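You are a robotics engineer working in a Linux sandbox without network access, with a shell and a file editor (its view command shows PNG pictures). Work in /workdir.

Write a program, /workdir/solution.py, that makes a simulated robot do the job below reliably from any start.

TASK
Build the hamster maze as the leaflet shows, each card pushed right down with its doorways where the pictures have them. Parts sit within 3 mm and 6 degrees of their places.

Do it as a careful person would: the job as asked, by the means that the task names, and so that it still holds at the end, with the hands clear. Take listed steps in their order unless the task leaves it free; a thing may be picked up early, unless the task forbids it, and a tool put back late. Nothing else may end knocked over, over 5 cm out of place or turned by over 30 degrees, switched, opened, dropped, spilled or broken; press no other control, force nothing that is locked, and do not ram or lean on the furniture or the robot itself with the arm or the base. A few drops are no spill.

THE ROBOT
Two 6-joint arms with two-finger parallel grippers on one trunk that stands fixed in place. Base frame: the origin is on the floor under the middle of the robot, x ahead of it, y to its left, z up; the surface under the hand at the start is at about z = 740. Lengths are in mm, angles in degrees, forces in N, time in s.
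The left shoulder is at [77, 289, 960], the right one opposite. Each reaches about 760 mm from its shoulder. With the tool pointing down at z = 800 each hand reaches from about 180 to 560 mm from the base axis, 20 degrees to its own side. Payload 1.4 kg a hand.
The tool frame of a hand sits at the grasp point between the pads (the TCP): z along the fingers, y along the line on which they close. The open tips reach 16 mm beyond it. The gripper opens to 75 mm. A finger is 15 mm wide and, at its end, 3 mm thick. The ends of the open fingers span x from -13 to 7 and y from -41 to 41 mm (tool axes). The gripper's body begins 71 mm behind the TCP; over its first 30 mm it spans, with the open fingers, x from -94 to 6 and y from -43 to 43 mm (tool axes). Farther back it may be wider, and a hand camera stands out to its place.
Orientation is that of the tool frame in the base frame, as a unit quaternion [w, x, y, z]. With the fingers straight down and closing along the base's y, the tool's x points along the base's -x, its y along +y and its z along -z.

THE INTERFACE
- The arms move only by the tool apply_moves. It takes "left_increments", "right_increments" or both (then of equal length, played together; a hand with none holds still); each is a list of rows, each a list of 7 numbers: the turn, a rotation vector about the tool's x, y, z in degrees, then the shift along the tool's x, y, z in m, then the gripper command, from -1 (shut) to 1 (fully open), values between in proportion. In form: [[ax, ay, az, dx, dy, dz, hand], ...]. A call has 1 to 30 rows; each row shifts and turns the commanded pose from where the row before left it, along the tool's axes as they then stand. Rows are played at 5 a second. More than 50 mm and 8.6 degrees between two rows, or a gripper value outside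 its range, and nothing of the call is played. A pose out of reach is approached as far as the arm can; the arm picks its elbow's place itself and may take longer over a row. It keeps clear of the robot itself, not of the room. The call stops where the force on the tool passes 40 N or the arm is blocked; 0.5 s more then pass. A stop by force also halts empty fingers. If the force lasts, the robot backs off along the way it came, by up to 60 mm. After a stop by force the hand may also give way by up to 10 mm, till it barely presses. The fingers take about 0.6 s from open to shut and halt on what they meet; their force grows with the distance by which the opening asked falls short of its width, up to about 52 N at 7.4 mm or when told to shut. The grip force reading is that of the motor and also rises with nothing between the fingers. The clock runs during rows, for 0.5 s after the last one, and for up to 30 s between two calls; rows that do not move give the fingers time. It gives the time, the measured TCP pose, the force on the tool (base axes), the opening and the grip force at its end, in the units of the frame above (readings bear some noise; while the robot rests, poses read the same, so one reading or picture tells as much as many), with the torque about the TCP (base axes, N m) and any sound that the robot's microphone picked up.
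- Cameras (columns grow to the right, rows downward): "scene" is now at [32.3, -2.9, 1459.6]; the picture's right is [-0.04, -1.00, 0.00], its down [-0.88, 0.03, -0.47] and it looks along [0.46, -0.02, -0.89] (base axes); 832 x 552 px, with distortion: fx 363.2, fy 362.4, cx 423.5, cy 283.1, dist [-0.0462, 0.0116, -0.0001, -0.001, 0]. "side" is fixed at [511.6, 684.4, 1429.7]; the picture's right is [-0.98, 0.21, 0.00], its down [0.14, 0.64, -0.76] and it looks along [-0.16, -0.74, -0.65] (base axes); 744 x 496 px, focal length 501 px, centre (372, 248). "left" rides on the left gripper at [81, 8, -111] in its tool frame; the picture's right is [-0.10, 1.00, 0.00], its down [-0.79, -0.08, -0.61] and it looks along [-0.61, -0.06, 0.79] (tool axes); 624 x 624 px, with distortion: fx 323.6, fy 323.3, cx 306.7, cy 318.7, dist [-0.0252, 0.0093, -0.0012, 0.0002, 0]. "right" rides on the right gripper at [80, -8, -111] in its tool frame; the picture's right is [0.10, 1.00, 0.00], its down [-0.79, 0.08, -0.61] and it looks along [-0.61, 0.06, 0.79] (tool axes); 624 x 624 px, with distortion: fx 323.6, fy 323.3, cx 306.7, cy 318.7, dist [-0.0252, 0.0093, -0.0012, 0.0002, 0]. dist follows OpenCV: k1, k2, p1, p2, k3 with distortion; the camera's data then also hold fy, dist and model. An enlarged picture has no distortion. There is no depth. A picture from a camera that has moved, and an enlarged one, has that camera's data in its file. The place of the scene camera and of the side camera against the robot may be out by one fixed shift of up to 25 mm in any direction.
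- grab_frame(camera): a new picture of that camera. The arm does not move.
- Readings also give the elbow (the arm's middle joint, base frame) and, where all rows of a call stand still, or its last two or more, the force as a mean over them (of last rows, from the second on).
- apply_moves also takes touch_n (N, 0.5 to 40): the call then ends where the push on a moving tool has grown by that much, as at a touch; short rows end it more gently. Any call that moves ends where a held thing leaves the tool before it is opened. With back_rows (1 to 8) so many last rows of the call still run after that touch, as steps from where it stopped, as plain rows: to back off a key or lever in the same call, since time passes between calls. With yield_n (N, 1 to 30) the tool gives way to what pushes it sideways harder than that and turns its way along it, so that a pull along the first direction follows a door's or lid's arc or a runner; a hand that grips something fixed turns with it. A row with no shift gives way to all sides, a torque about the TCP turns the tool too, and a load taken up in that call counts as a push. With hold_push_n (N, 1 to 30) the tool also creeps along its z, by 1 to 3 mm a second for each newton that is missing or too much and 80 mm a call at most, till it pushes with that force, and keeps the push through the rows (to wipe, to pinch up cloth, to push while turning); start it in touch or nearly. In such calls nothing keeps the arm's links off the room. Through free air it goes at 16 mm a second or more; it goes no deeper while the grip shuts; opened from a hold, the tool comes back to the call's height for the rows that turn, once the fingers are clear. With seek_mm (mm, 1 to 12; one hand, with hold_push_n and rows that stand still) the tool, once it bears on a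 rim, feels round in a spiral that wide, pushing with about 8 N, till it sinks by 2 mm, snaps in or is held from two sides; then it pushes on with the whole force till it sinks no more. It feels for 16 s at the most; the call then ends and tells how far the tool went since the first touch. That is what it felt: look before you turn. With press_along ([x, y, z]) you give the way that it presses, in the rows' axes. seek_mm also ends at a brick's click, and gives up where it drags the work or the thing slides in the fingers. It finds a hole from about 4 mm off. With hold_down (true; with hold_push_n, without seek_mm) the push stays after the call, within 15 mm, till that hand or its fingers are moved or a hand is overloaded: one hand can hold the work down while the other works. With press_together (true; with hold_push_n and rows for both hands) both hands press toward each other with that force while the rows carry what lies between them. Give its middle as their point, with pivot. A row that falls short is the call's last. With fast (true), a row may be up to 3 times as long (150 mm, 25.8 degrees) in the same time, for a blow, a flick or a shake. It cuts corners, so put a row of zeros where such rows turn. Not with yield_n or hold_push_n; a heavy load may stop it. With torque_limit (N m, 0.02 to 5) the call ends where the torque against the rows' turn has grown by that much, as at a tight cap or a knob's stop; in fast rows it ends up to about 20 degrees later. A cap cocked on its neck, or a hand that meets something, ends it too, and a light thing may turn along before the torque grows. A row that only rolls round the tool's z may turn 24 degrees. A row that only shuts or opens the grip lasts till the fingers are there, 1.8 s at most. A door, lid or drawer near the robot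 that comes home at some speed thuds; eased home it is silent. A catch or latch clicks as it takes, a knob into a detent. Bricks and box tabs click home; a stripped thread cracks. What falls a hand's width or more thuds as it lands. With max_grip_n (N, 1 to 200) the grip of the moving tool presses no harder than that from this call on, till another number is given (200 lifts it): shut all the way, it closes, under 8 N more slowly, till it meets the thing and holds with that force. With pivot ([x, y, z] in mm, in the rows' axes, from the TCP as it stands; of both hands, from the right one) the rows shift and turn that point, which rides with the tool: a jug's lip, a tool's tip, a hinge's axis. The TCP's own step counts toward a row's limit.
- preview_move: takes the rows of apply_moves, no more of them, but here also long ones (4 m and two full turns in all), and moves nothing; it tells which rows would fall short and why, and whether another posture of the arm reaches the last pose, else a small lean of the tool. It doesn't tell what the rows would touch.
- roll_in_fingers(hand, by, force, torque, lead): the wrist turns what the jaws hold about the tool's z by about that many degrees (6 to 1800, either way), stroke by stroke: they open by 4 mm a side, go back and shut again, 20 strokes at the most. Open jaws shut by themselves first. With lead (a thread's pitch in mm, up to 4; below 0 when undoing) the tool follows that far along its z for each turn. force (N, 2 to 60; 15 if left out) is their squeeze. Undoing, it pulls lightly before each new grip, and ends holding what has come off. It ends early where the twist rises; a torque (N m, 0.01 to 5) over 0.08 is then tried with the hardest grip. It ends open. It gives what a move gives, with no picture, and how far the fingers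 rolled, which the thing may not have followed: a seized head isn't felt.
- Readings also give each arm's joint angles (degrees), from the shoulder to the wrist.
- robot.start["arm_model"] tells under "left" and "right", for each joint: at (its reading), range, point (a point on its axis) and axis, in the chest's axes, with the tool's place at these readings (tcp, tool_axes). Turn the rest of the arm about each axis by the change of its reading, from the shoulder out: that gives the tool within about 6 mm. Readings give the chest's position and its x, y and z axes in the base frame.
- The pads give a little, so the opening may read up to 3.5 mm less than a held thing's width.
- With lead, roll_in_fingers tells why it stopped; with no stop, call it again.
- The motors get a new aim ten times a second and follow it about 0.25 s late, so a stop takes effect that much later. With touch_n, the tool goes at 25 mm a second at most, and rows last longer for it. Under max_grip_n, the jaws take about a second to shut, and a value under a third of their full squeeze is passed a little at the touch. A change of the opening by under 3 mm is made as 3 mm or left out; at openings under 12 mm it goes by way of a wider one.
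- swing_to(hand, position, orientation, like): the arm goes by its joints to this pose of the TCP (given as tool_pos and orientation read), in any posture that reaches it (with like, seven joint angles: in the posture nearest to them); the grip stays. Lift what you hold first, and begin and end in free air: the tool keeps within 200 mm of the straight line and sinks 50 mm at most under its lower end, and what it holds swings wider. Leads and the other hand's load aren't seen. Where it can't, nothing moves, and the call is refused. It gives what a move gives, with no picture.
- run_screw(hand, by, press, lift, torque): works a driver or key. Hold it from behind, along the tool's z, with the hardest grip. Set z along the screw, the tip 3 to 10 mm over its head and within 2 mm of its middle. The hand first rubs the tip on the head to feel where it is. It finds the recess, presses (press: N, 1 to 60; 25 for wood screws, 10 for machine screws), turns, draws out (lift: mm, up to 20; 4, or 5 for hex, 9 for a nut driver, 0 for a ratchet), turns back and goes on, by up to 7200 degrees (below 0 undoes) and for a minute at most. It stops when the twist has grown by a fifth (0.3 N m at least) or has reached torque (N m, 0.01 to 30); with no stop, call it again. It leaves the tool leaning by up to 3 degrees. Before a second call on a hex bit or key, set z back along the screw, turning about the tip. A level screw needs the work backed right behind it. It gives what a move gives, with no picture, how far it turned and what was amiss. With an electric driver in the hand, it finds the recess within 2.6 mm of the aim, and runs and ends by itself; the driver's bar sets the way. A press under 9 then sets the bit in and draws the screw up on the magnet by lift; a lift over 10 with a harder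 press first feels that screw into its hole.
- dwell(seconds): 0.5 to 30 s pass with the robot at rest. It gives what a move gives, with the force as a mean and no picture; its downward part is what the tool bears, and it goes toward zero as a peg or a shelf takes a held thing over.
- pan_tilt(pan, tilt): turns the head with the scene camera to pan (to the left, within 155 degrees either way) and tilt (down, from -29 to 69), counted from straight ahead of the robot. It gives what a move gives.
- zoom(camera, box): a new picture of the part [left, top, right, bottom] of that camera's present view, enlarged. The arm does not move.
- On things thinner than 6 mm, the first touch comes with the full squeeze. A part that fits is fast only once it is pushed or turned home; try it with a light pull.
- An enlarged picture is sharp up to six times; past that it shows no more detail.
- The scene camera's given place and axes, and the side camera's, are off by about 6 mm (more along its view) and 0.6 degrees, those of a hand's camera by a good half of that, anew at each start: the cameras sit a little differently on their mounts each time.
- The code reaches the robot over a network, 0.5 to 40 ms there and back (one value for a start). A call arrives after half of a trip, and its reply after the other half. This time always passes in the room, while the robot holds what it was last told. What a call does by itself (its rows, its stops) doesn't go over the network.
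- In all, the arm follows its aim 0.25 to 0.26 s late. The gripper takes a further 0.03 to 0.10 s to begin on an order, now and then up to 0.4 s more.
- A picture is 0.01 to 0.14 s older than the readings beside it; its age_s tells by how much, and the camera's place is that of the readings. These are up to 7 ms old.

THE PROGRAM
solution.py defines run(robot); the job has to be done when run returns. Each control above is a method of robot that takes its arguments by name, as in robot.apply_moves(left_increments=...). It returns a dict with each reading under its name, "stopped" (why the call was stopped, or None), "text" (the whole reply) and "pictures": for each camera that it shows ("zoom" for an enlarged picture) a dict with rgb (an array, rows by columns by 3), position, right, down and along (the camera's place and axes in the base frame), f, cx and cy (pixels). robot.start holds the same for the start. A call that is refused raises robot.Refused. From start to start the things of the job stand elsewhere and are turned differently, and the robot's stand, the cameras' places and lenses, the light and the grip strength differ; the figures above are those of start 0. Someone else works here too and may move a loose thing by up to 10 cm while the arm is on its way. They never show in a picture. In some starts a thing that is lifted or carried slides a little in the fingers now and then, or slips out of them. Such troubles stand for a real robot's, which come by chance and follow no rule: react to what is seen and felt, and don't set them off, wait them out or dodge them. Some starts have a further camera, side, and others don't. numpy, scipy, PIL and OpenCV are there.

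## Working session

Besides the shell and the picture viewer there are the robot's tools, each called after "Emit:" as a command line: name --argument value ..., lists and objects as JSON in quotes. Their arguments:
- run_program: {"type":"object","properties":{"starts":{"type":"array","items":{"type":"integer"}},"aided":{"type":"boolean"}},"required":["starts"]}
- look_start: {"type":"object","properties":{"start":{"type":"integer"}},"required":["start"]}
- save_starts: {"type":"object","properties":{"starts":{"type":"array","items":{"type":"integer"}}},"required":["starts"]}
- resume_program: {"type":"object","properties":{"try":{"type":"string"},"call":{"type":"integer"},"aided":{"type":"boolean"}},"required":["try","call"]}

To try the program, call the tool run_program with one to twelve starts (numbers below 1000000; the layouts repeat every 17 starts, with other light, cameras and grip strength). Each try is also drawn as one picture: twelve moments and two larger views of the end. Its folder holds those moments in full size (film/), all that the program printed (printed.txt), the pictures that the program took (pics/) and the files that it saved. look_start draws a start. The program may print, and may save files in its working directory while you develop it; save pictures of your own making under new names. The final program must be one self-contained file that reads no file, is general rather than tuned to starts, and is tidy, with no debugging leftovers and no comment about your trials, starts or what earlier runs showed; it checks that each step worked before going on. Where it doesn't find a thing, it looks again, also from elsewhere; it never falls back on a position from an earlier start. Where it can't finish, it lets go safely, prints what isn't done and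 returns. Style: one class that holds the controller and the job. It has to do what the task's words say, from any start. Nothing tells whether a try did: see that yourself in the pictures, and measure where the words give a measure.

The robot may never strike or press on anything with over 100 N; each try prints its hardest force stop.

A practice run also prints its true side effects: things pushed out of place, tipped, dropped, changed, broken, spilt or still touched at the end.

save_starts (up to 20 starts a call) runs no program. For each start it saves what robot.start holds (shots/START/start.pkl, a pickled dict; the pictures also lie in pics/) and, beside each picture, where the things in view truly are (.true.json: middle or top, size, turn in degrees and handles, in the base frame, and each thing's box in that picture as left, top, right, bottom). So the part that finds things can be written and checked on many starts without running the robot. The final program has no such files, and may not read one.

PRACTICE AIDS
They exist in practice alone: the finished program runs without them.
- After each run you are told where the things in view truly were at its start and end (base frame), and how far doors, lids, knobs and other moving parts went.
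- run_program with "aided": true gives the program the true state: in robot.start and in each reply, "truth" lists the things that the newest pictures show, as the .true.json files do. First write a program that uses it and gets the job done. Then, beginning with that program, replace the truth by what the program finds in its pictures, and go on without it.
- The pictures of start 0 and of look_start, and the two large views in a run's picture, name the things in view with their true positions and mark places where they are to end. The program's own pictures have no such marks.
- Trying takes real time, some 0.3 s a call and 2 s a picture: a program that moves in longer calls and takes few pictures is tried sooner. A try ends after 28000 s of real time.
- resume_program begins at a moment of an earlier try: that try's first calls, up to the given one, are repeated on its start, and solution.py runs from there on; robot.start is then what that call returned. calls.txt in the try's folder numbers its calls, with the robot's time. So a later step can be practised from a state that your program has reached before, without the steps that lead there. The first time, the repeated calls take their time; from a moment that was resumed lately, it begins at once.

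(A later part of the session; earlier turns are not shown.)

Emit:
run_program --starts '[67,68,73,75,64,63]' --aided true

```text
start 67: the program ran to its end; ended at 833 s after 598 calls; force stops 4, the hardest at 55 N; side effects: none; picture: runs/041_start67/film.png
truly, at the start (base frame, mm): striped hurdle middle [413.0, 516.0, 766.0], turned 137.0 degrees; striped hurdle middle [471.0, 317.0, 766.0], turned -171.0 degrees; purple treat cup middle [270.0, 570.0, 751.0], turned -45.0 degrees; blue maze card middle [438.0, 350.0, 785.0], turned 0.0 degrees; yellow maze card middle [438.0, 412.0, 785.0], turned 0.0 degrees; pink maze card middle [458.0, -72.0, 785.0], turned 0.0 degrees; white maze card middle [458.0, -124.0, 785.0], turned 0.0 degrees; orange maze card middle [458.0, -20.0, 785.0], turned 0.0 degrees; green start gate middle [498.0, -185.0, 795.0], turned -90.0 degrees; red goal gate middle [423.0, -185.0, 795.0], turned -90.0 degrees; black maze flag middle [523.0, 487.0, 814.0], turned -90.0 degrees; maze base middle [423.0, 160.0, 788.0], turned -90.0 degrees; hamster maze kit board middle [423.0, 160.0, 758.0], turned -90.0 degrees
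truly, at the end (base frame, mm): striped hurdle middle [424.0, 66.0, 772.0], turned 91.0 degrees; striped hurdle middle [423.0, 253.0, 772.0], turned 90.0 degrees; purple treat cup middle [487.0, 65.0, 774.0], turned 138.0 degrees; blue maze card middle [438.0, 350.0, 785.0], turned 0.0 degrees; yellow maze card middle [438.0, 412.0, 785.0], turned 0.0 degrees; pink maze card middle [458.0, -72.0, 785.0], turned 0.0 degrees; white maze card middle [458.0, -124.0, 785.0], turned 0.0 degrees; orange maze card middle [458.0, -20.0, 785.0], turned 0.0 degrees; green start gate middle [498.0, -185.0, 795.0], turned -90.0 degrees; red goal gate middle [423.0, -185.0, 795.0], turned -90.0 degrees; black maze flag middle [523.0, 487.0, 814.0], turned -90.0 degrees
Trying anew, as the purple cup has not gone into its seat
Trying anew, as the left hand has met something on its way down
Not in place: blue card, yellow card, pink card, white card, orange card, green gate, red gate, flag
real 956 cpu 159 {'apply_moves': 384, 'dwell': 203, 'grab_frame': 72, 'pan_tilt': 4, 'zoom': 35, 'swing_to': 66}

start 68: the program ran to its end; ended at 691 s after 374 calls; force stops 0; side effects: none; picture: runs/041_start68/film.png
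truly, at the start (base frame, mm): striped hurdle middle [537.0, 96.0, 746.0], turned 92.0 degrees; striped hurdle middle [277.0, 370.0, 749.0], turned 44.0 degrees; purple treat cup middle [517.0, 13.0, 768.0], turned -5.0 degrees; blue maze card middle [388.0, 150.0, 785.0], turned 0.0 degrees; yellow maze card middle [388.0, 212.0, 785.0], turned 0.0 degrees; pink maze card middle [408.0, -272.0, 785.0], turned 0.0 degrees; white maze card middle [408.0, -324.0, 785.0], turned 0.0 degrees; orange maze card middle [408.0, -220.0, 785.0], turned 0.0 degrees; green start gate middle [448.0, -385.0, 795.0], turned -90.0 degrees; red goal gate middle [373.0, -385.0, 795.0], turned -90.0 degrees; black maze flag middle [473.0, 287.0, 814.0], turned -90.0 degrees
truly, at the end (base frame, mm): striped hurdle middle [372.0, 53.0, 772.0], turned -90.0 degrees; striped hurdle middle [373.0, -133.0, 772.0], turned 90.0 degrees; purple treat cup middle [434.0, -134.0, 774.0], turned -153.0 degrees; blue maze card middle [388.0, 150.0, 785.0], turned 0.0 degrees; yellow maze card middle [388.0, 212.0, 785.0], turned 0.0 degrees; pink maze card middle [408.0, -272.0, 785.0], turned 0.0 degrees; white maze card middle [408.0, -324.0, 785.0], turned 0.0 degrees; orange maze card middle [408.0, -220.0, 785.0], turned 0.0 degrees; green start gate middle [448.0, -385.0, 795.0], turned -90.0 degrees; red goal gate middle [373.0, -385.0, 795.0], turned -90.0 degrees; black maze flag middle [473.0, 287.0, 814.0], turned -90.0 degrees
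Not in place: blue card, yellow card, pink card, white card, orange card, green gate, red gate, flag
real 773 cpu 221 {'apply_moves': 274, 'dwell': 88, 'grab_frame': 47, 'pan_tilt': 5, 'zoom': 40, 'swing_to': 31}

start 73: the program ran to its end; ended at 595 s after 343 calls; force stops 0; side effects: none; picture: runs/041_start73/film.png
truly, at the start (base frame, mm): striped hurdle middle [635.0, 414.0, 746.0], turned 89.0 degrees; striped hurdle middle [426.0, 378.0, 766.0], turned -172.0 degrees; purple treat cup middle [561.0, 470.0, 751.0], turned -175.0 degrees; blue maze card middle [488.0, 250.0, 785.0], turned 0.0 degrees; yellow maze card middle [488.0, 312.0, 785.0], turned 0.0 degrees; pink maze card middle [508.0, -172.0, 785.0], turned 0.0 degrees; white maze card middle [508.0, -224.0, 785.0], turned 0.0 degrees; orange maze card middle [508.0, -120.0, 785.0], turned 0.0 degrees; green start gate middle [548.0, -285.0, 795.0], turned -90.0 degrees; red goal gate middle [473.0, -285.0, 795.0], turned -90.0 degrees; black maze flag middle [573.0, 387.0, 814.0], turned -90.0 degrees
truly, at the end (base frame, mm): striped hurdle middle [473.0, 153.0, 772.0], turned -90.0 degrees; striped hurdle middle [474.0, -33.0, 772.0], turned 90.0 degrees; purple treat cup middle [536.0, -33.0, 774.0], turned -156.0 degrees; blue maze card middle [488.0, 250.0, 785.0], turned 0.0 degrees; yellow maze card middle [488.0, 312.0, 785.0], turned 0.0 degrees; pink maze card middle [508.0, -172.0, 785.0], turned 0.0 degrees; white maze card middle [508.0, -224.0, 785.0], turned 0.0 degrees; orange maze card middle [508.0, -120.0, 785.0], turned 0.0 degrees; green start gate middle [548.0, -285.0, 795.0], turned -90.0 degrees; red goal gate middle [473.0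, -285.0, 795.0], turned -90.0 degrees; black maze flag middle [573.0, 387.0, 814.0], turned -90.0 degrees
Not in place: blue card, yellow card, pink card, white card, orange card, green gate, red gate, flag
real 599 cpu 148 {'apply_moves': 233, 'dwell': 75, 'grab_frame': 43, 'pan_tilt': 3, 'zoom': 31, 'swing_to': 20}

start 75: the program ran to its end; ended at 709 s after 403 calls; force stops 0; side effects: none; picture: runs/041_start75/film.png
truly, at the start (base frame, mm): striped hurdle middle [331.0, 346.0, 766.0], turned -107.0 degrees; striped hurdle middle [259.0, 38.0, 746.0], turned 104.0 degrees; purple treat cup middle [457.0, 429.0, 755.0], turned -5.0 degrees; blue maze card middle [438.0, 200.0, 785.0], turned 0.0 degrees; yellow maze card middle [438.0, 262.0, 785.0], turned 0.0 degrees; pink maze card middle [458.0, -222.0, 785.0], turned 0.0 degrees; white maze card middle [458.0, -274.0, 785.0], turned 0.0 degrees; orange maze card middle [458.0, -170.0, 785.0], turned 0.0 degrees; green start gate middle [498.0, -335.0, 795.0], turned -90.0 degrees; red goal gate middle [423.0, -335.0, 795.0], turned -90.0 degrees; black maze flag middle [523.0, 337.0, 814.0], turned -90.0 degrees; maze base middle [423.0, 10.0, 788.0], turned -90.0 degrees; hamster maze kit board middle [423.0, 10.0, 758.0], turned -90.0 degrees; hamster maze leaflet middle [725.0, 88.0, 873.0], turned -89.0 degrees
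truly, at the end (base frame, mm): striped hurdle middle [423.0, 103.0, 772.0], turned 90.0 degrees; striped hurdle middle [422.0, -83.0, 772.0], turned 90.0 degrees; purple treat cup middle [485.0, -84.0, 774.0], turned 167.0 degrees; blue maze card middle [438.0, 200.0, 785.0], turned 0.0 degrees; yellow maze card middle [438.0, 262.0, 785.0], turned 0.0 degrees; pink maze card middle [458.0, -222.0, 785.0], turned 0.0 degrees; white maze card middle [458.0, -274.0, 785.0], turned 0.0 degrees; orange maze card middle [458.0, -170.0, 785.0], turned 0.0 degrees; green start gate middle [498.0, -335.0, 795.0], turned -90.0 degrees; red goal gate middle [423.0, -335.0, 795.0], turned -90.0 degrees; black maze flag middle [523.0, 337.0, 814.0], turned -90.0 degrees
Not in place: blue card, yellow card, pink card, white card, orange card, green gate, red gate, flag
real 757 cpu 186 {'apply_moves': 306, 'dwell': 97, 'grab_frame': 50, 'pan_tilt': 4, 'zoom': 27, 'swing_to': 24}

start 64: the program ran to its end; ended at 369 s after 223 calls; force stops 0; side effects: none; picture: runs/041_start64/film.png
truly, at the start (base frame, mm): striped hurdle middle [275.0, 299.0, 766.0], turned -56.0 degrees; striped hurdle middle [369.0, 470.0, 749.0], turned -35.0 degrees; purple treat cup middle [406.0, 421.0, 768.0], turned -103.0 degrees; blue maze card middle [438.0, 250.0, 785.0], turned 0.0 degrees; yellow maze card middle [438.0, 312.0, 785.0], turned 0.0 degrees; pink maze card middle [458.0, -172.0, 785.0], turned 0.0 degrees; white maze card middle [458.0, -224.0, 785.0], turned 0.0 degrees; orange maze card middle [458.0, -120.0, 785.0], turned 0.0 degrees; green start gate middle [498.0, -285.0, 795.0], turned -90.0 degrees; red goal gate middle [423.0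, -285.0, 795.0], turned -90.0 degrees; black maze flag middle [523.0, 386.0, 814.0], turned -90.0 degrees
truly, at the end (base frame, mm): striped hurdle middle [423.0, -33.0, 772.0], turned -89.0 degrees; striped hurdle middle [423.0, 153.0, 772.0], turned 90.0 degrees; purple treat cup middle [485.0, -33.0, 774.0], turned -117.0 degrees; blue maze card middle [438.0, 250.0, 785.0], turned 0.0 degrees; yellow maze card middle [438.0, 312.0, 785.0], turned 0.0 degrees; pink maze card middle [458.0, -172.0, 785.0], turned 0.0 degrees; white maze card middle [458.0, -224.0, 785.0], turned 0.0 degrees; orange maze card middle [458.0, -120.0, 785.0], turned 0.0 degrees; green start gate middle [498.0, -285.0, 795.0], turned -90.0 degrees; red goal gate middle [423.0, -285.0, 795.0], turned -90.0 degrees; black maze flag middle [523.0, 387.0, 814.0], turned -90.0 degrees; mini soy flask middle [801.0, 265.0, 1435.0], turned -90.0 degrees
Not in place: blue card, yellow card, pink card, white card, orange card, green gate, red gate, flag
real 365 cpu 75 {'apply_moves': 138, 'dwell': 51, 'grab_frame': 27, 'pan_tilt': 6, 'zoom': 16, 'swing_to': 17}

start 63: the program ran to its end; ended at 528 s after 302 calls; force stops 0; side effects: none; picture: runs/041_start63/film.png
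truly, at the start (base frame, mm): striped hurdle middle [225.0, 449.0, 766.0], turned 103.0 degrees; striped hurdle middle [377.0, 564.0, 746.0], turned 9.0 degrees; purple treat cup middle [236.0, 567.0, 755.0], turned 2.0 degrees; blue maze card middle [388.0, 350.0, 785.0], turned 0.0 degrees; yellow maze card middle [388.0, 412.0, 785.0], turned 0.0 degrees; pink maze card middle [408.0, -72.0, 785.0], turned 0.0 degrees; white maze card middle [408.0, -124.0, 785.0], turned 0.0 degrees; orange maze card middle [408.0, -20.0, 785.0], turned 0.0 degrees; green start gate middle [448.0, -185.0, 795.0], turned -90.0 degrees; red goal gate middle [373.0, -185.0, 795.0], turned -90.0 degrees; black maze flag middle [473.0, 487.0, 814.0], turned -90.0 degrees; maze base middle [373.0, 160.0, 788.0], turned -90.0 degrees; hamster maze kit board middle [373.0, 160.0, 758.0], turned -90.0 degrees
truly, at the end (base frame, mm): striped hurdle middle [373.0, 253.0, 772.0], turned -90.0 degrees; striped hurdle middle [373.0, 67.0, 772.0], turned 90.0 degrees; purple treat cup middle [436.0, 66.0, 774.0], turned -57.0 degrees; blue maze card middle [388.0, 350.0, 785.0], turned 0.0 degrees; yellow maze card middle [388.0, 412.0, 785.0], turned 0.0 degrees; pink maze card middle [408.0, -72.0, 785.0], turned 0.0 degrees; white maze card middle [408.0, -124.0, 785.0], turned 0.0 degrees; orange maze card middle [408.0, -20.0, 785.0], turned 0.0 degrees; green start gate middle [448.0, -185.0, 795.0], turned -90.0 degrees; red goal gate middle [373.0, -185.0, 795.0], turned -90.0 degrees; black maze flag middle [473.0, 487.0, 814.0], turned -90.0 degrees
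Not in place: blue card, yellow card, pink card, white card, orange card, green gate, red gate, flag
real 594 cpu 139 {'apply_moves': 226, 'dwell': 75, 'grab_frame': 40, 'pan_tilt': 5, 'zoom': 21, 'swing_to': 19}
```

```bash
cd /workdir && for s in 67 68 73 75 64 63; do echo "== $s"; ./Q $s | grep -v "^$" | cut -c1-200; done; ./L 67 | awk '{n=$1+0} /^STOPPED/{print} n>=50 && n<=112' | grep -v -E "route|overview" | cut -c1-150 | head -60
```

```text
== 67
27 purple cup left 10.2 SLID@61 IN False 1.3
85 purple cup left 11.1 SLID@116 C@137 C@153 C@171 C@187 C@203 C@219 C@239 set set set
   !!  263 SETBACK the purple cup has not gone into its seat
271 purple cup left 9.8 SLID@307 SLID@307 SLID@312 SLID@330 C@330 SLID@350
   !! STOPPED 351 stopped (left hand): the force on the tool passed its limit at 55 N (the readings are from after the stop); the commanded pose is now the 
   !!  351 SHORT left stopped (left hand): the force on the tool passed its limit at 55 N (the readings are from after the stop); the commanded pose is now 
   !! STOPPED 355 stopped (left hand): the force on the tool passed its limit at 48 N (the readings are from after the stop); the commanded pose is now the 
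   !!  355 SHORT left stopped (left hand): the force on the tool passed its limit at 48 N (the readings are from after the stop); the commanded pose is now 
 C@366
   !! STOPPED 375 stopped in row 7 (left hand): the force on the tool passed its limit at 42 N (the readings are from after the stop); the commanded pose is
   !!  375 SHORT left stopped in row 7 (left hand): the force on the tool passed its limit at 42 N (the readings are from after the stop); the commanded pos
   !! STOPPED 378 stopped in row 8 (left hand): the force on the tool passed its limit at 40 N (the readings are from after the stop); the commanded pose is
   !!  378 SHORT left stopped in row 8 (left hand): the force on the tool passed its limit at 40 N (the readings are from after the stop); the commanded pos
   !!  380 SETBACK the left hand has met something on its way down
 set
406 right hurdle left 3.7 IN True 0.24
478 left hurdle left 4.7 IN True 0.35
541 purple cup left 12.7 IN True 0.48
== 68
27 purple cup right 7.5 IN True 0.31
104 right hurdle left 9.6 set
151 right hurdle right 2.0 IN True 0.09
225 left hurdle left 30.2 set
277 left hurdle left 16.2 set
326 left hurdle left 2.0 IN True 0.36
== 73
28 purple cup left 11.6 SLID@67 IN True 0.54
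104 right hurdle left 4.5 IN True 0.31
196 left hurdle left 30.4 set
239 left hurdle left 16.0 set
291 left hurdle left 2.1 IN True 0.27
== 75
26 purple cup left 15.8 set
72 purple cup left 8.8 SLID@95 set
119 purple cup right 4.3 IN True 0.44
189 right hurdle right 31.0 set
239 right hurdle right 16.8 set
283 right hurdle right 2.3 IN True 0.34
342 left hurdle left 2.0 IN True 0.3
== 64
26 purple cup left 9.8 IN True 0.18
88 right hurdle left 6.9 IN True 0.27
161 left hurdle left 3.6 IN True 0.14
== 63
27 purple cup left 15.9 set
69 purple cup left 9.0 SLID@103 SLID@103 IN True 0.4
136 right hurdle left 22.8 set
188 right hurdle left 3.5 IN True 0.52
247 left hurdle left 2.0 SLID@276 IN True 0.2
 50 gripped 0.45 30 [-1.35 -0.71 0.07 -1.56 -0.59 0.13] [0.58 0.75 0.27 0.51 0.49 3.87] [0.7 -1.27 -0.1 0.6 -1.54 -0.29]
 50 gripped 0.46 30 [-0.14 0.65 0.12 0.41 -1.9 -0.01] [0.67 0.79 0.28 0.55 0.61 4.] [0.52 -0.04 -0.04 -0.99 -1. 0.79]
 50 gripped 0.38 24 [-0.61 0.43 0.18 -1.38 -1.5 0.01] [0.66 0.75 0.28 0.62 0.61 4.] [0.96 0.01 -0.06 0.5 -2.03 -0.44]
 53 look left 0.78 73 [0.56 -0.42 -6.95 1.8 0.25 -0.71] [0.71 1.01 0.81 0.41]
 53 held 0.39 33 [0. -0.02 0.03 0.01 -0. 0.01] slid 0.47 37 [-0.03 -2.13 2.2] 5.2 
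 53 TRUE held minus est [-3.7 5.11 -0.17] tilt 0 est 2.36
 53 PLACE 4.7 [62. -93. 6.] [0. 0. 1.] True
 57 look left 0.82 658 [4.53 -6.75 -1.35 0.36 -0.02 -0.] [0.1 0.06 0.06 0.04]
 60 look right 0.84 674 [2.19 -2.18 9.11 0.24 -0.25 0.2] [0.23 0.18 0.24 0.03]
 61 side view right 0.91 393 [0.22 0.24 0.03 -0.05 0.07 0.01] [0.1 0.36 0.21]
 61 closely 0.26 36 [0.12 0.02 -0.38 -0. -0.21 -0.01] slid 0.48 80 [-7.1 2.08 -3.99] 35.14 SLID
 61 held 0.66 58 [0. 0.06 -0.03 -0.13 0. -0.04] slid 0.65 57 [-0. -0.29 0.83] 0.64 
 61 TRUE held minus est [-3.4 2.44 -0.74] tilt 3 est 3.87
 66 look left 0.84 654 [0.35 0.05 -0.28 -0.09 -0.02 0.09] [0.05 0.04 0.04 0.04]
 66 held 0.73 65 [0. -0.05 0.07 -0.02 0. 0.03] slid 0.73 64 [0.02 -0.28 0.95] 0.66 
 66 TRUE held minus est [-1.63 2.11 1.13] tilt 4 est 0.8
 66 hover [-2.13 -0. 2.55 -2.13 -0. 2.55] 8.32
 69 look left 0.85 642 [0.21 -0.02 -0.01 -0.02 0.03 0.06] [0.05 0.04 0.04 0.04]
 69 held 0.74 65 [0. -0.07 0.02 0.02 0. 0.05] slid 0.71 63 [0.02 -0.35 0.97] 0.66 
 69 TRUE held minus est [-1.77 2.69 0.54] tilt 4 est 0.59
 69 hover [0.03 0.16 2.55 0.03 0.16 2.55] 3.94
 71 down [-0.04 -0.01 1.86 -0.16 0.04 0.44]
 73 down [1.83 0.15 0.45 -0.03 -0.33 0.12]
 73 IN purple cup True
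 84 look left 0.87 1098 [0.72 0.31 0.51 0.02 -0.08 -0.14] [0.07 0.06 0.06 0.02]
 84 TRUE purple treat cup [61. -91. 19.] yaw 151.0 tilt 8 foot 5.0
 85 examine purple cup [62. -93. 17.] 0.84 87 0.7 [60.67 -90.98 19.2] [0.08 -0.11 0.99] [(0.85, 8), (0.65, 88), (0.59, 173), (0.52, 88)]
 85 study [0.85 0.65 0.59 0.52]
 85 placed False 1.3 [-2.18 3.25 2.3]
 85 PICK purple cup left 11.1 width 30.5 span 30.5 gape 12 [0.48 -0.48 -0.74] [55.78 -86.26 32.71]
 89 look left 0.85 807 [-0.11 -0.4 0.3 0.06 -0. 0.09] [0.07 0.05 0.04 0.04]
 90 follow 0.82 78 0.98 [0.67 0.18 0.23]
 95 look left 0.83 661 [-0.18 0.38 -0.4 -0.08 -0.04 -0.02] [0.05 0.04 0.04 0.04]
 96 follow 0.64 62 0.96 [-1.82 -0.03 0.91]
 99 look left 0.83 447 [-0.09 0.1 -0.24 0.08 -0.33 -0.03] [0.04 0.04 0.05 0.06]
 100 follow 0.41 34 0.99 [7.1 -0.77 -0.98]
 108 at grasp [0.03 -1.59 -1.29 -0.93 1.64 0.23]
 109 width 29.7
 110 look left 0.84 359 [0.35 0.44 -0.31 -0.03 0.11 -0.02] [0.06 0.04 0.05 0.11]
 111 gripped 0.19 12 [-0.13 -0.51 0.13 -1.45 -0.85 -0.13] [0.84 0.91 0.31 1.9 1.71 3.99] [-0.37 0.33 0.19 -0.36 1.63 0.23]
 111 gripped 0.19 11 [-0.01 -0.69 0.31 -2.42 -2.26 -0.18] [0.83 0.84 0.31 1.84 1.98 3.97] [-0.71 0.27 0.4 -0.68 3.31 -0.]
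 111 gripped 0.22 13 [-0.03 -0.81 0.36 -1.9 -3.08 -0.12] [0.81 0.84 0.32 2. 1.97 3.99] [-0.72 0.45 0.45 -0.53 3.51 -0.65]
STOPPED 351 stopped (left hand): the force on the tool passed its limit at 55 N (the readings are from after the stop); the commanded pose is now the 
STOPPED 355 stopped (left hand): the force on the tool passed its limit at 48 N (the readings are from after the stop); the commanded pose is now the 
STOPPED 375 stopped in row 7 (left hand): the force on the tool passed its limit at 42 N (the readings are from after the stop); the commanded pose is
STOPPED 378 stopped in row 8 (left hand): the force on the tool passed its limit at 40 N (the readings are from after the stop); the commanded pose is
```

```bash
cd /workdir; ls; wc -l src/*.py; cat dev/mk.py; cat build.py
```

```text
L
Q
S
build.py
dev
mont.py
pics
runs
shots
solution.py
src
src_ctx10
src_ctx11
src_ctx3
src_ctx5
src_ctx7
src_ctx8
src_ctx9
src_ok1
start0
tab.py
   155 src/a_geometry.py
   270 src/b_model.py
   384 src/c_vision.py
    96 src/d_arm.py
   295 src/e_parts.py
   194 src/f_class.py
   334 src/g_see.py
   302 src/h_job.py
     4 src/y_run.py
  2034 total
import sys,subprocess
subprocess.run(['python3','/workdir/build.py'])
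s=open('/workdir/solution.py').read()+''.join(open(f).read() for f in sys.argv[1:])
open('/workdir/solution.py','w').write(s);compile(s,'s','exec')
import glob,sys,re
s=''.join(open(f).read() for f in sorted(glob.glob('/workdir/src/[a-y]*_*.py')))
if 'final' in sys.argv: s=''.join(l for l in s.splitlines(True) if not l.rstrip().endswith('#D'))
else: s+=open('/workdir/dev/hook.py').read()
open('/workdir/solution.py','w').write(s);compile(s,'solution.py','exec');print(len(s.splitlines()),'lines')
```

```bash
cd /workdir; cat src/a_geometry.py src/b_model.py
```

```text
"""Builds the hamster maze of the leaflet with a two-armed robot.

Lengths are in mm and angles in degrees; a pose is a 4 x 4 matrix. The kit's frame lies on the
board under the middle of the maze, x away from the robot, y to its left, z up. The joint readings
miss the true hand by some degrees, so every fine move is aimed by fitting the kit's edges in
the hand's own picture.
"""
import itertools
from types import SimpleNamespace as Bag

import cv2
import numpy as np
from scipy.spatial.transform import Rotation

# ---------------------------------------------------------------- poses


def turn(vector):
    """Rotation matrix of a rotation vector in degrees."""
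    return cv2.Rodrigues(np.radians(np.asarray(vector, float)))[0]


def turn_vector(matrix):
    return np.degrees(Rotation.from_matrix(matrix[:3, :3]).as_rotvec())


def pose(position=(0, 0, 0), rotation=None):
    result = np.eye(4)
    result[:3, 3] = position
    if rotation is not None:
        result[:3, :3] = rotation
    return result


def shift(x=0.0, y=0.0, z=0.0):
    return pose((x, y, z))


def spin(axis, angle):
    """Pose turned about the x, y or z axis (0, 1, 2); an array of angles gives as many poses."""
    c, s = np.cos(np.radians(angle)), np.sin(np.radians(angle))
    i, j = (axis + 1) % 3, (axis + 2) % 3
    result = np.zeros(np.shape(angle) + (4, 4)) + np.eye(4)
    result[..., i, i], result[..., i, j], result[..., j, i], result[..., j, j] = c, -s, s, c
    return result


def inv(frame):
    return pose(-frame[:3, 3] @ frame[:3, :3], frame[:3, :3].T)


def apply(frame, points):
    return np.asarray(points, float) @ frame[:3, :3].T + frame[:3, 3]


def nudge(step):
    """Pose of a six-vector: shift, then rotation vector."""
    return pose(step[:3], turn(step[3:]))


def gap(frame, other):
    """Six-vector that leads from one pose to the other, in the axes of the first."""
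    between = inv(frame) @ other
    return np.r_[between[:3, 3], turn_vector(between)]


def blend(frame, other, share):
    return frame @ nudge(gap(frame, other) * share)


def size(vector):
    return float(np.linalg.norm(vector))


def unit(vector):
    return np.asarray(vector, float) / np.maximum(np.linalg.norm(vector, axis=-1, keepdims=True), 1e-9)


def heading(frame):
    return np.degrees(np.arctan2(frame[1, 0], frame[0, 0]))


# ---------------------------------------------------------------- the arms

SIDES = {"left": 1, "right": -1}
DOWN = spin(1, 180)
JOINT_LOW = np.array([-148.0, -88, 2, -88, 2, -118])
JOINT_HIGH = np.array([173.0, 118, 175, 88, 178, 118])
UPPER_ARM, FOREARM, FOREARM_RISE, WRIST_DROP = 264.0, 245.0, 60.0, 74.0
WRIST = np.array([-44.0, 0, -166.3])


def links(hand, joints):
    """Poses of the six links, each with its origin on its joint, and of the tool."""
    side, joints = SIDES[hand], np.moveaxis(joints, -1, 0)
    frames = [shift(60, 300 * side, 960) @ spin(2, -side * joints[0])]
    frames.append(frames[-1] @ shift(20) @ spin(1, joints[1]))
    frames.append(frames[-1] @ shift(z=UPPER_ARM) @ spin(1, joints[2] - 90))
    frames.append(frames[-1] @ shift(FOREARM, 0, FOREARM_RISE) @ spin(1, joints[3] - 90))
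    frames.append(frames[-1] @ shift(z=-WRIST_DROP) @ spin(0, side * (joints[4] - 90)))
    frames.append(frames[-1] @ spin(2, side * joints[5]))
    frames.append(frames[-1] @ pose(WRIST) @ DOWN)
    return frames


def forward(hand, joints):
    return links(hand, joints)[-1]


def inverse(hand, tool):
    """Joint angles for tool poses (any leading shape) and the reach that is left over, in mm."""
    side = SIDES[hand]
    axes = tool[..., :3, :3] @ DOWN[:3, :3]
    wrist = tool[..., :3, 3] - axes @ WRIST - [60, 300 * side, 960]
    azimuth = np.arctan2(wrist[..., 1], wrist[..., 0])
    c, s = np.cos(azimuth)[..., None], np.sin(azimuth)[..., None]
    outward = c * axes[..., 0, :] + s * axes[..., 1, :]
    across = c * axes[..., 1, :] - s * axes[..., 0, :]
    pitch = np.arctan2(outward[..., 2], axes[..., 2, 2])
    sway = np.arcsin(np.clip(-across[..., 2], -1, 1))
    roll = np.arctan2(across[..., 0], across[..., 1])
    out = np.hypot(wrist[..., 0], wrist[..., 1]) - 20 + WRIST_DROP * np.sin(pitch)
    up = wrist[..., 2] + WRIST_DROP * np.cos(pitch)
    fore, span = np.hypot(FOREARM, FOREARM_RISE), np.hypot(out, up)
    bend = np.arccos(np.clip((span**2 - UPPER_ARM**2 - fore**2) / (2 * UPPER_ARM * fore), -1, 1))
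    shoulder = np.arctan2(out, up) - np.arctan2(fore * np.sin(bend), UPPER_ARM + fore * np.cos(bend))
    elbow = bend + np.arctan2(FOREARM_RISE, FOREARM)
    angles = [-side * azimuth, shoulder, elbow, pitch + np.pi - shoulder - elbow,
              np.pi / 2 + side * sway, side * roll]
    return np.degrees(np.stack(angles, -1)), UPPER_ARM + fore - span


def spare_reach(elbow):
    """Reach that is left at an angle of the elbow, in mm."""
    fore, bend = np.hypot(FOREARM, FOREARM_RISE), np.radians(elbow) - np.arctan2(FOREARM_RISE, FOREARM)
    return np.sign(bend) * (UPPER_ARM + fore - np.sqrt(UPPER_ARM**2 + fore**2 + 2 * UPPER_ARM * fore * np.cos(bend)))


def reading_pose(reply, hand):
    w, *vector = reply[hand + "_orientation"]
    return pose(reply[hand + "_tool_pos"], Rotation.from_quat([*vector, w]).as_matrix())


def slopes_of(function, values):
    """How a pose changes, in its own axes, with each of the values that it is made from."""
    here = function(values)
    return np.transpose([gap(here, function(values + 0.01 * axis)) / 0.01 for axis in np.eye(len(values))])


def reading_joints(reply, hand):
    """The joint angles as they are read, made finer by the reading of the tool's pose."""
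    joints, trust = np.delete(reply[hand + "_joint angles"], 2), np.repeat([0.22, 0.4], 3)
    slopes = slopes_of(lambda values: forward(hand, values), joints) * trust[:, None]
    miss = gap(forward(hand, joints), reading_pose(reply, hand)) * trust
    return joints + np.linalg.solve(slopes.T @ slopes + np.eye(6), slopes.T @ miss)

# ---------------------------------------------------------------- shapes
# A shape has boxes (middles, axes, halves), which hide and block, and edge samples (points, runs,
# radii), which are looked for in pictures. A sample with a radius lies on a cylinder's outline.


def shape(boxes=(), lines=(), spacing=4.0):
    """boxes: (corner, opposite corner[, pose]); lines: (start, end[, radius])."""
    middles, axes, halves, points, runs, radii = [], [], [], [], [], []
    for low, high, *frame in boxes:
        frame = frame[0] if frame else np.eye(4)
        middles.append(apply(frame, np.add(low, high) / 2))
        axes.append(frame[:3, :3])
        halves.append(np.abs(np.subtract(high, low)) / 2)
    for start, end, *radius in lines:
        run = np.subtract(end, start)
        count = max(1, round(size(run) / spacing))
        points.extend(start + np.outer((np.arange(count) + 0.5) / count, run))
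        runs.extend([unit(run)] * count)
        radii.extend((radius or [0]) * count)
    return Bag(middles=np.reshape(middles, (-1, 3)), axes=np.reshape(axes, (-1, 3, 3)),
               halves=np.reshape(halves, (-1, 3)), points=np.reshape(points, (-1, 3)),
               runs=np.reshape(runs, (-1, 3)), radii=np.array(radii, float))


def moved(frame, body):
    return Bag(middles=apply(frame, body.middles), axes=frame[:3, :3] @ body.axes, halves=body.halves,
               points=apply(frame, body.points), runs=body.runs @ frame[:3, :3].T, radii=body.radii)


def joined(bodies):
    bodies = [shape(), *bodies]
    return Bag(**{key: np.concatenate([vars(body)[key] for body in bodies]) for key in vars(bodies[0])})


def solid(body):
    """A shape without its edges."""
    return Bag(**{**vars(shape()), "middles": body.middles, "axes": body.axes, "halves": body.halves})


def chain(corners):
    return list(zip(corners, corners[1:]))


def rectangle(x0, x1, y0, y1, z):
    return chain([(x0, y0, z), (x1, y0, z), (x1, y1, z), (x0, y1, z), (x0, y0, z)])


def circle(x, y, radius, z, count=24):
    angles = np.linspace(0, 2 * np.pi, count + 1)
    return chain([(x + radius * np.cos(a), y + radius * np.sin(a), z) for a in angles])


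def block_lines(low, high):
    (x0, y0, z0), (x1, y1, z1) = low, high
    uprights = [((x, y, z0), (x, y, z1)) for x in (x0, x1) for y in (y0, y1)]
    return rectangle(x0, x1, y0, y1, z0) + rectangle(x0, x1, y0, y1, z1) + uprights


def blocks(boxes):
    return shape(boxes, [line for box in boxes for line in block_lines(*box)])


def post(x, y, radius, z0, z1):
    """An upright cylinder: boxes within it, and its outline."""
    a, b = radius * np.cos(np.radians(15)), radius * np.sin(np.radians(15))
    boxes = [((-a, -b, z0), (a, b, z1), shift(x, y) @ spin(2, angle)) for angle in range(0, 180, 30)]
    return shape(boxes, [((x, y, z0), (x, y, z1), side * radius) for side in (1, -1)], 3)


FLOOR, WALL_TOP, RACK_TOP, HOLDER_TOP, TABLE = 6.0, 62.0, 10.5, 20.2, -17.0
RACK_TILTS = (0, -4.5, 4.5)
SOCKET = (104.5, -31.0)
RING = (62.0, -93.0)


def maze_shape():
    boxes = [((-114, -127, 0), (114, 127, FLOOR))]
    boxes += [((16.7, -4.8, FLOOR), (18.5, 4.8, 9.55), shift(*RING) @ spin(2, angle)) for angle in range(0, 360, 30)]
    lines = rectangle(-95.6, 95.6, -126.6, 126.6, WALL_TOP) + rectangle(-91.5, 91.5, -122.4, 122.4, WALL_TOP)
    lines += rectangle(-91, 91, -122, 122, FLOOR) + block_lines(*boxes[0])
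    lines += circle(*RING, 19.15, 9.55) + circle(*RING, 16.65, 9.55)
    lines += circle(*SOCKET, 8.2, 33.5, 12) + circle(*SOCKET, 5.6, 33.5, 12)
    rails = []
    for s in (1, -1):
        boxes += [((s * 91, -127, FLOOR), (s * 96, 127, WALL_TOP)), ((-96, s * 122, FLOOR), (96, s * 127, WALL_TOP))]
        lines += rectangle(-10, 10, s * 67, s * 119, 9.55) + rectangle(-6.7, 6.7, s * 70.3, s * 115.7, 9.55)
        for t in (1, -1):
            ribs = [((s * 91, y + t * 2.35, FLOOR), (s * 85, y + t * 6.45, 55)) for y in (-62, 0, 62)]
            ribs += [((x + t * 2.35, s * 122, FLOOR), (x + t * 6.45, s * 116, 55)) for x in (-31, 31)]
            lines += [line for rib in ribs for line in block_lines(*rib)[8:]]
            for y in (-62, 0, 62):
                lines += rectangle(s * 91, s * 85, y + t * 4.1, y + t * 6.45, 60)
            for x in (-31, 31):
                lines += rectangle(x + t * 4.1, x + t * 6.45, s * 122, s * 116, 60)
            boxes += [(low, (*high[:2], 60)) for low, high in ribs]
            boxes += [((t * 6.7, s * 67, FLOOR), (t * 10, s * 119, 9.55)),
                      ((-10, s * 93 + t * 22.7, FLOOR), (10, s * 93 + t * 26, 9.55)),
                      ((s * 96, t * 25 - s * 93, FLOOR), (s * 101, t * 30 - s * 93, 54))]
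            rails.append(((s * 101, t * 19.5 - s * 93, FLOOR), (s * 105, t * 30 - s * 93, 54)))
    return joined([shape(boxes, lines), blocks(rails), post(*SOCKET, 8.2, FLOOR, 33.5)])


def board_shape():
    boxes = []
    for s in (1, -1):
        boxes += [((s * 114.7, -24, 0), (s * 126.5, 24, 9.6)), ((-24, s * 127.7, 0), (24, s * 139.4, 9.6))]
        boxes += [((-100, y + s * 2.4, 0), (130, y + s * 7.4, 10.5)) for y in (190, 252)]
        boxes += [((-50, y + s * 2.4, 0), (120, y + s * 7.4, 10.5)) for y in (-180, -232, -284)]
        boxes += [((x + s * 2.4, -365, 0), (x + s * 7.4, -325, 10.5)) for x in (0, 75)]
    lines = rectangle(-150, 150, -390, 390, 0) + rectangle(-150, 150, -390, 390, TABLE)
    lines += rectangle(-145, -127, 250, 370, 0) + circle(100, 345, 10.4, HOLDER_TOP, 12)
    return joined([shape([((-150, -390, TABLE), (150, 390, 0))], lines), blocks(boxes), post(100, 345, 10.4, 0, HOLDER_TOP)])


def card_shape(half, height, doors=(), top_slits=(), low_slits=()):
    """A card with its origin in the middle of its lower edge, x along it and z up."""
    lower = [[(x - 18, 0)] + [(x - 18 * np.cos(a), 18 + 18 * np.sin(a)) for a in np.linspace(0, np.pi, 13)]
             + [(x + 18, 0)] for x in doors]
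    lower += [[(x - 2.5, 0), (x - 2.5, 28.3), (x + 2.5, 28.3), (x + 2.5, 0)] for x in low_slits]
    upper = [[(x + 4, height), (x + 2.5, height - 4), (x + 2.5, 27.5), (x - 2.5, 27.5), (x - 2.5, height - 4),
              (x - 4, height)] for x in sorted(top_slits, reverse=True)]
    corners = [(-half, 0), *sum(sorted(lower), []), (half, 0), (half, height), *sum(upper, []),
               (-half, height), (-half, 0)]
    lines = [line for y in (-2, 2) for line in chain([(x, y, z) for x, z in corners])]
    lines += [((x, -2, z), (x, 2, z)) for x in (-half, half) for z in (0, height)]
    return shape([((-half, -2, 0), (half, 2, height))], lines)


def hurdle_shape():
    half = [(5, 0), (6, 1.45), (6, 15.5), (4.1, 18)]
    profile = half + [(-y, z) for y, z in half[::-1]] + half[:1]
    lines = [line for x in (-22, 22) for line in chain([(x, y, z) for y, z in profile])]
    lines += [((-22, y, z), (22, y, z)) for y, z in profile[1:]]
    lines += [((x, y, 1.5), (x, y, 15.5)) for y in (-6.05, 6.05) for x in np.arange(-17.5, 18, 7)]
    boxes = [((-22, -y, low), (22, y, high)) for y, low, high in ((6, 1.45, 15.5), (5, 0, 16.8), (4.1, 0, 18))]
    return shape(boxes, lines, 2.5)


def cup_shape():
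    lines = [line for radius, z in ((15.6, 22), (12.5, 21.7), (12, 3), (14.1, -0.1)) for line in circle(0, 0, radius, z, 36)]
    wall = []
    for radius, low, high in ((14.95, 0.8, 8), (15.3, 8, 14.5), (15.6, 14.5, 22)):
        wall += [((12.8, -0.259 * radius, low), (0.966 * radius, 0.259 * radius, high), spin(2, a)) for a in range(0, 360, 30)]
        lines += [((0, 0, low), (0, 0, high), side * radius) for side in (1, -1)]
    return joined([shape(wall, lines, 3), solid(post(0, 0, 14.1, 0, 2.5))])


def flag_shape():
    pennant = shape([((4, -0.5, 93), (20, 0.5, 105)), ((20, -0.5, 98), (36, 0.5, 100))],
                    chain([(4, 0, 112), (40, 0, 99), (4, 0, 86)]), 1.5)
    return joined([post(0, 0, 4, 0, 115), pennant, shape(lines=circle(0, 0, 4, 0.3, 8) + circle(0, 0, 4, 115, 8))])


def leaflet_shape():
    """The leaflet on its easel as a stair of boxes, with its origin in the middle of its foot."""
    stair = [((152 * share + 1, -210, 0), (195, 210, 265 * (share + 0.05))) for share in np.arange(0, 1, 0.05)]
    outline = chain([(0, -210, 1), (0, 210, 1), (152, 210, 265), (152, -210, 265), (0, -210, 1)])
    return shape(stair + [((-10, -212, 0), (2, 212, 8))], outline, 8)


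# A finger's outline from its tip upward: z, x of its back, thickness. Its front lies at x = 7.
FINGER = np.array([(16, -5, 2.5), (8, -12, 4), (0, -19, 5.5), (-10, -29, 8.5), (-20, -39, 12), (-28, -48, 15.5),
                   (-35, -57, 19), (-45, -77, 24), (-51, -94, 27), (-68, -94, 27)])
PALM = [((-94, -45, -87), (7, 45, -62)), ((-88, -32, -205), (-10, 32, -87))]
PLATFORM = ((-100, -425, 700), (162, 425, 872))
CAMERA_MOUNT = [((-14, -10, -128), (72, 10, -118)), ((70, -22, -138), (102, 22, -104))]


def hand_shape(width):
    boxes = [((back, s * width / 2, z0), (7, s * (width / 2 + thick), z1))
             for s in (1, -1) for (z0, _, _), (z1, back, thick) in zip(FINGER, FINGER[1:])]
    return shape(boxes + PALM)


def finger_outline(width):
    """The edges of the fingers that the hand's camera sees against the background."""
    front = [(5.9, 1.7, 15), (5.9, 3.35, 8), (6, 4.65, 0), (7.3, 5, -8), (7.55, 6.3, -16), (7.8, 10.3, -26),
             (7.8, 14.4, -36), (7.8, 18.6, -46)]
    back = [(-4, 0, 15), (-10.3, 0, 8), (-17.7, 0, 0), (-27.9, 0.65, -12), (-38.6, 1.35, -24), (-48, 1.75, -36)]
    tip = [(7, 0.3, 11.1), (7, 0.9, 11.1), (7, 1.5, 11.1)]
    return shape(lines=[line for s in (1, -1) for edge in (front, back, tip)
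                        for line in chain([(x, s * (width / 2 + y), z) for x, y, z in edge])], spacing=2)


def finger_points(width):
    """Points along the edges of the fingers, in the tool's frame."""
    lines = []
    for s in (1, -1):
        rings = [[(x, s * (width / 2 + depth), z) for x, depth in ((7, 0), (7, thick), (back, thick), (back, 0), (7, 0))]
                 for z, back, thick in FINGER]
        lines += [line for rail in list(zip(*rings))[:4] for line in chain(rail)]
        lines += chain(rings[0]) + [(ring[1], ring[2]) for ring in rings[1:-1:2]]
    return shape(lines=lines, spacing=3.8).points


def palm_points():
    """Points on the rest of the hand."""
    lines = [line for box in PALM + CAMERA_MOUNT for line in block_lines(*box)]
    lines += [((-94, y, -62), (7, y, -62)) for y in (-22, 0, 22)] + [((7, 0, -62), (7, 0, -118)), ((0, 0, -118), (102, 0, -104))]
    return np.vstack([shape(lines=lines, spacing=14).points, shape(lines=rectangle(-94, 7, -45, 45, -62), spacing=3.8).points])


def hand_corners(width):
    """The points of a hand that stand out most."""
    fingers = [(x, width / 2 + thick, z) for z, back, thick in FINGER[[0, 5, 8]] for x in (7, back)]
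    rest = [(102, 18, -104), (72, 18, -104), (102, 20, -138), (40, 10, -118)]
    rest += [(x, 45, z) for x in (7, -18, -43, -68, -94) for z in (-62, -87)]
    return np.array([(x, s * y, z) for x, y, z in fingers + rest for s in (1, -1)])


def arm_shape(hand, joints):
    frames = links(hand, joints)
    return shape([((-50, -50, -40), (50, 50, 310), frames[1]), ((-40, -45, -10), (290, 45, 105), frames[2]),
                  ((-45, -45, -110), (75, 45, 40), frames[3])] + [(*box, frames[6]) for box in CAMERA_MOUNT])


def distances(points, body):
    """Distance of each point from the nearest box of a shape."""
    over = np.abs(np.einsum("...ni,nij->...nj", points[..., None, :] - body.middles, body.axes)) - body.halves
    return np.linalg.norm(np.maximum(over, 0), axis=-1).min(-1)


def corners_of(body):
    signs = np.array(list(itertools.product((-1, 1), repeat=3)))
    return body.middles[:, None] + np.einsum("nij,nkj->nki", body.axes, signs * body.halves[:, None])


RELIEF_LOW, RELIEF_SIZE = np.array([-620, -800]), (1100, 1650)


def relief_of(body):
    """Height map of a shape over the table, a cell to the mm; keyed by how far it has been widened."""
    heights = np.full(RELIEF_SIZE, TABLE, np.float32)
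    for corners in sorted(corners_of(body), key=lambda box: box[:, 2].max()):
        outline = cv2.convexHull(np.round((corners[:, :2] - RELIEF_LOW)[:, ::-1] * 16).astype(np.int32))
        cv2.fillConvexPoly(heights, outline, max(TABLE, corners[:, 2].max()), shift=4)
    return {0: heights}


def headroom(relief, points, wide):
    """How far points lie above all that stands, with that made so many mm wider (or narrower)."""
    if wide not in relief:
        disc = cv2.getStructuringElement(cv2.MORPH_ELLIPSE, (2 * abs(wide) + 1,) * 2)
        relief[wide] = (cv2.dilate if wide > 0 else cv2.erode)(relief[0], disc)
    row, column = (np.clip(points[..., k] - RELIEF_LOW[k] + 0.5, 0, RELIEF_SIZE[k] - 1).astype(np.intp) for k in (0, 1))
    return points[..., 2] - relief[wide][row, column]


def carried(frames, points):
    """Points as each of many poses carries them."""
    return points @ np.swapaxes(frames[..., :3, :3], -1, -2) + frames[..., None, :3, 3]


def hidden(eye, points, body, grow=-0.15):
    """Which points a shape hides from the eye."""
    result = np.zeros(len(points), bool)
    if not len(points):
        return result
    rays, ahead = (points - eye).T, unit(points.mean(0) - eye)
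    cone = np.arccos(np.clip(unit(rays.T) @ ahead, -1, 1)).max()
    share = (np.linalg.norm(body.halves, axis=1) + 2 * abs(grow)) / np.linalg.norm(body.middles - eye, axis=1)
    near = (share > 1) | (np.arccos(np.clip(unit(body.middles - eye) @ ahead, -1, 1)) < cone + np.arcsin(share.clip(0, 1)))
    with np.errstate(divide="ignore", invalid="ignore"):
        for middle, axes, half in zip(body.middles[near], body.axes[near], body.halves[near] + grow):
            origin, slope = ((eye - middle) @ axes)[:, None], 1 / (axes.T @ rays)
            first, second = (-half[:, None] - origin) * slope, (half[:, None] - origin) * slope
            enter, leave = np.minimum(first, second).max(0), np.maximum(first, second).min(0)
            result |= (enter < leave) & (enter < 1) & (leave > 0)
    return result
```

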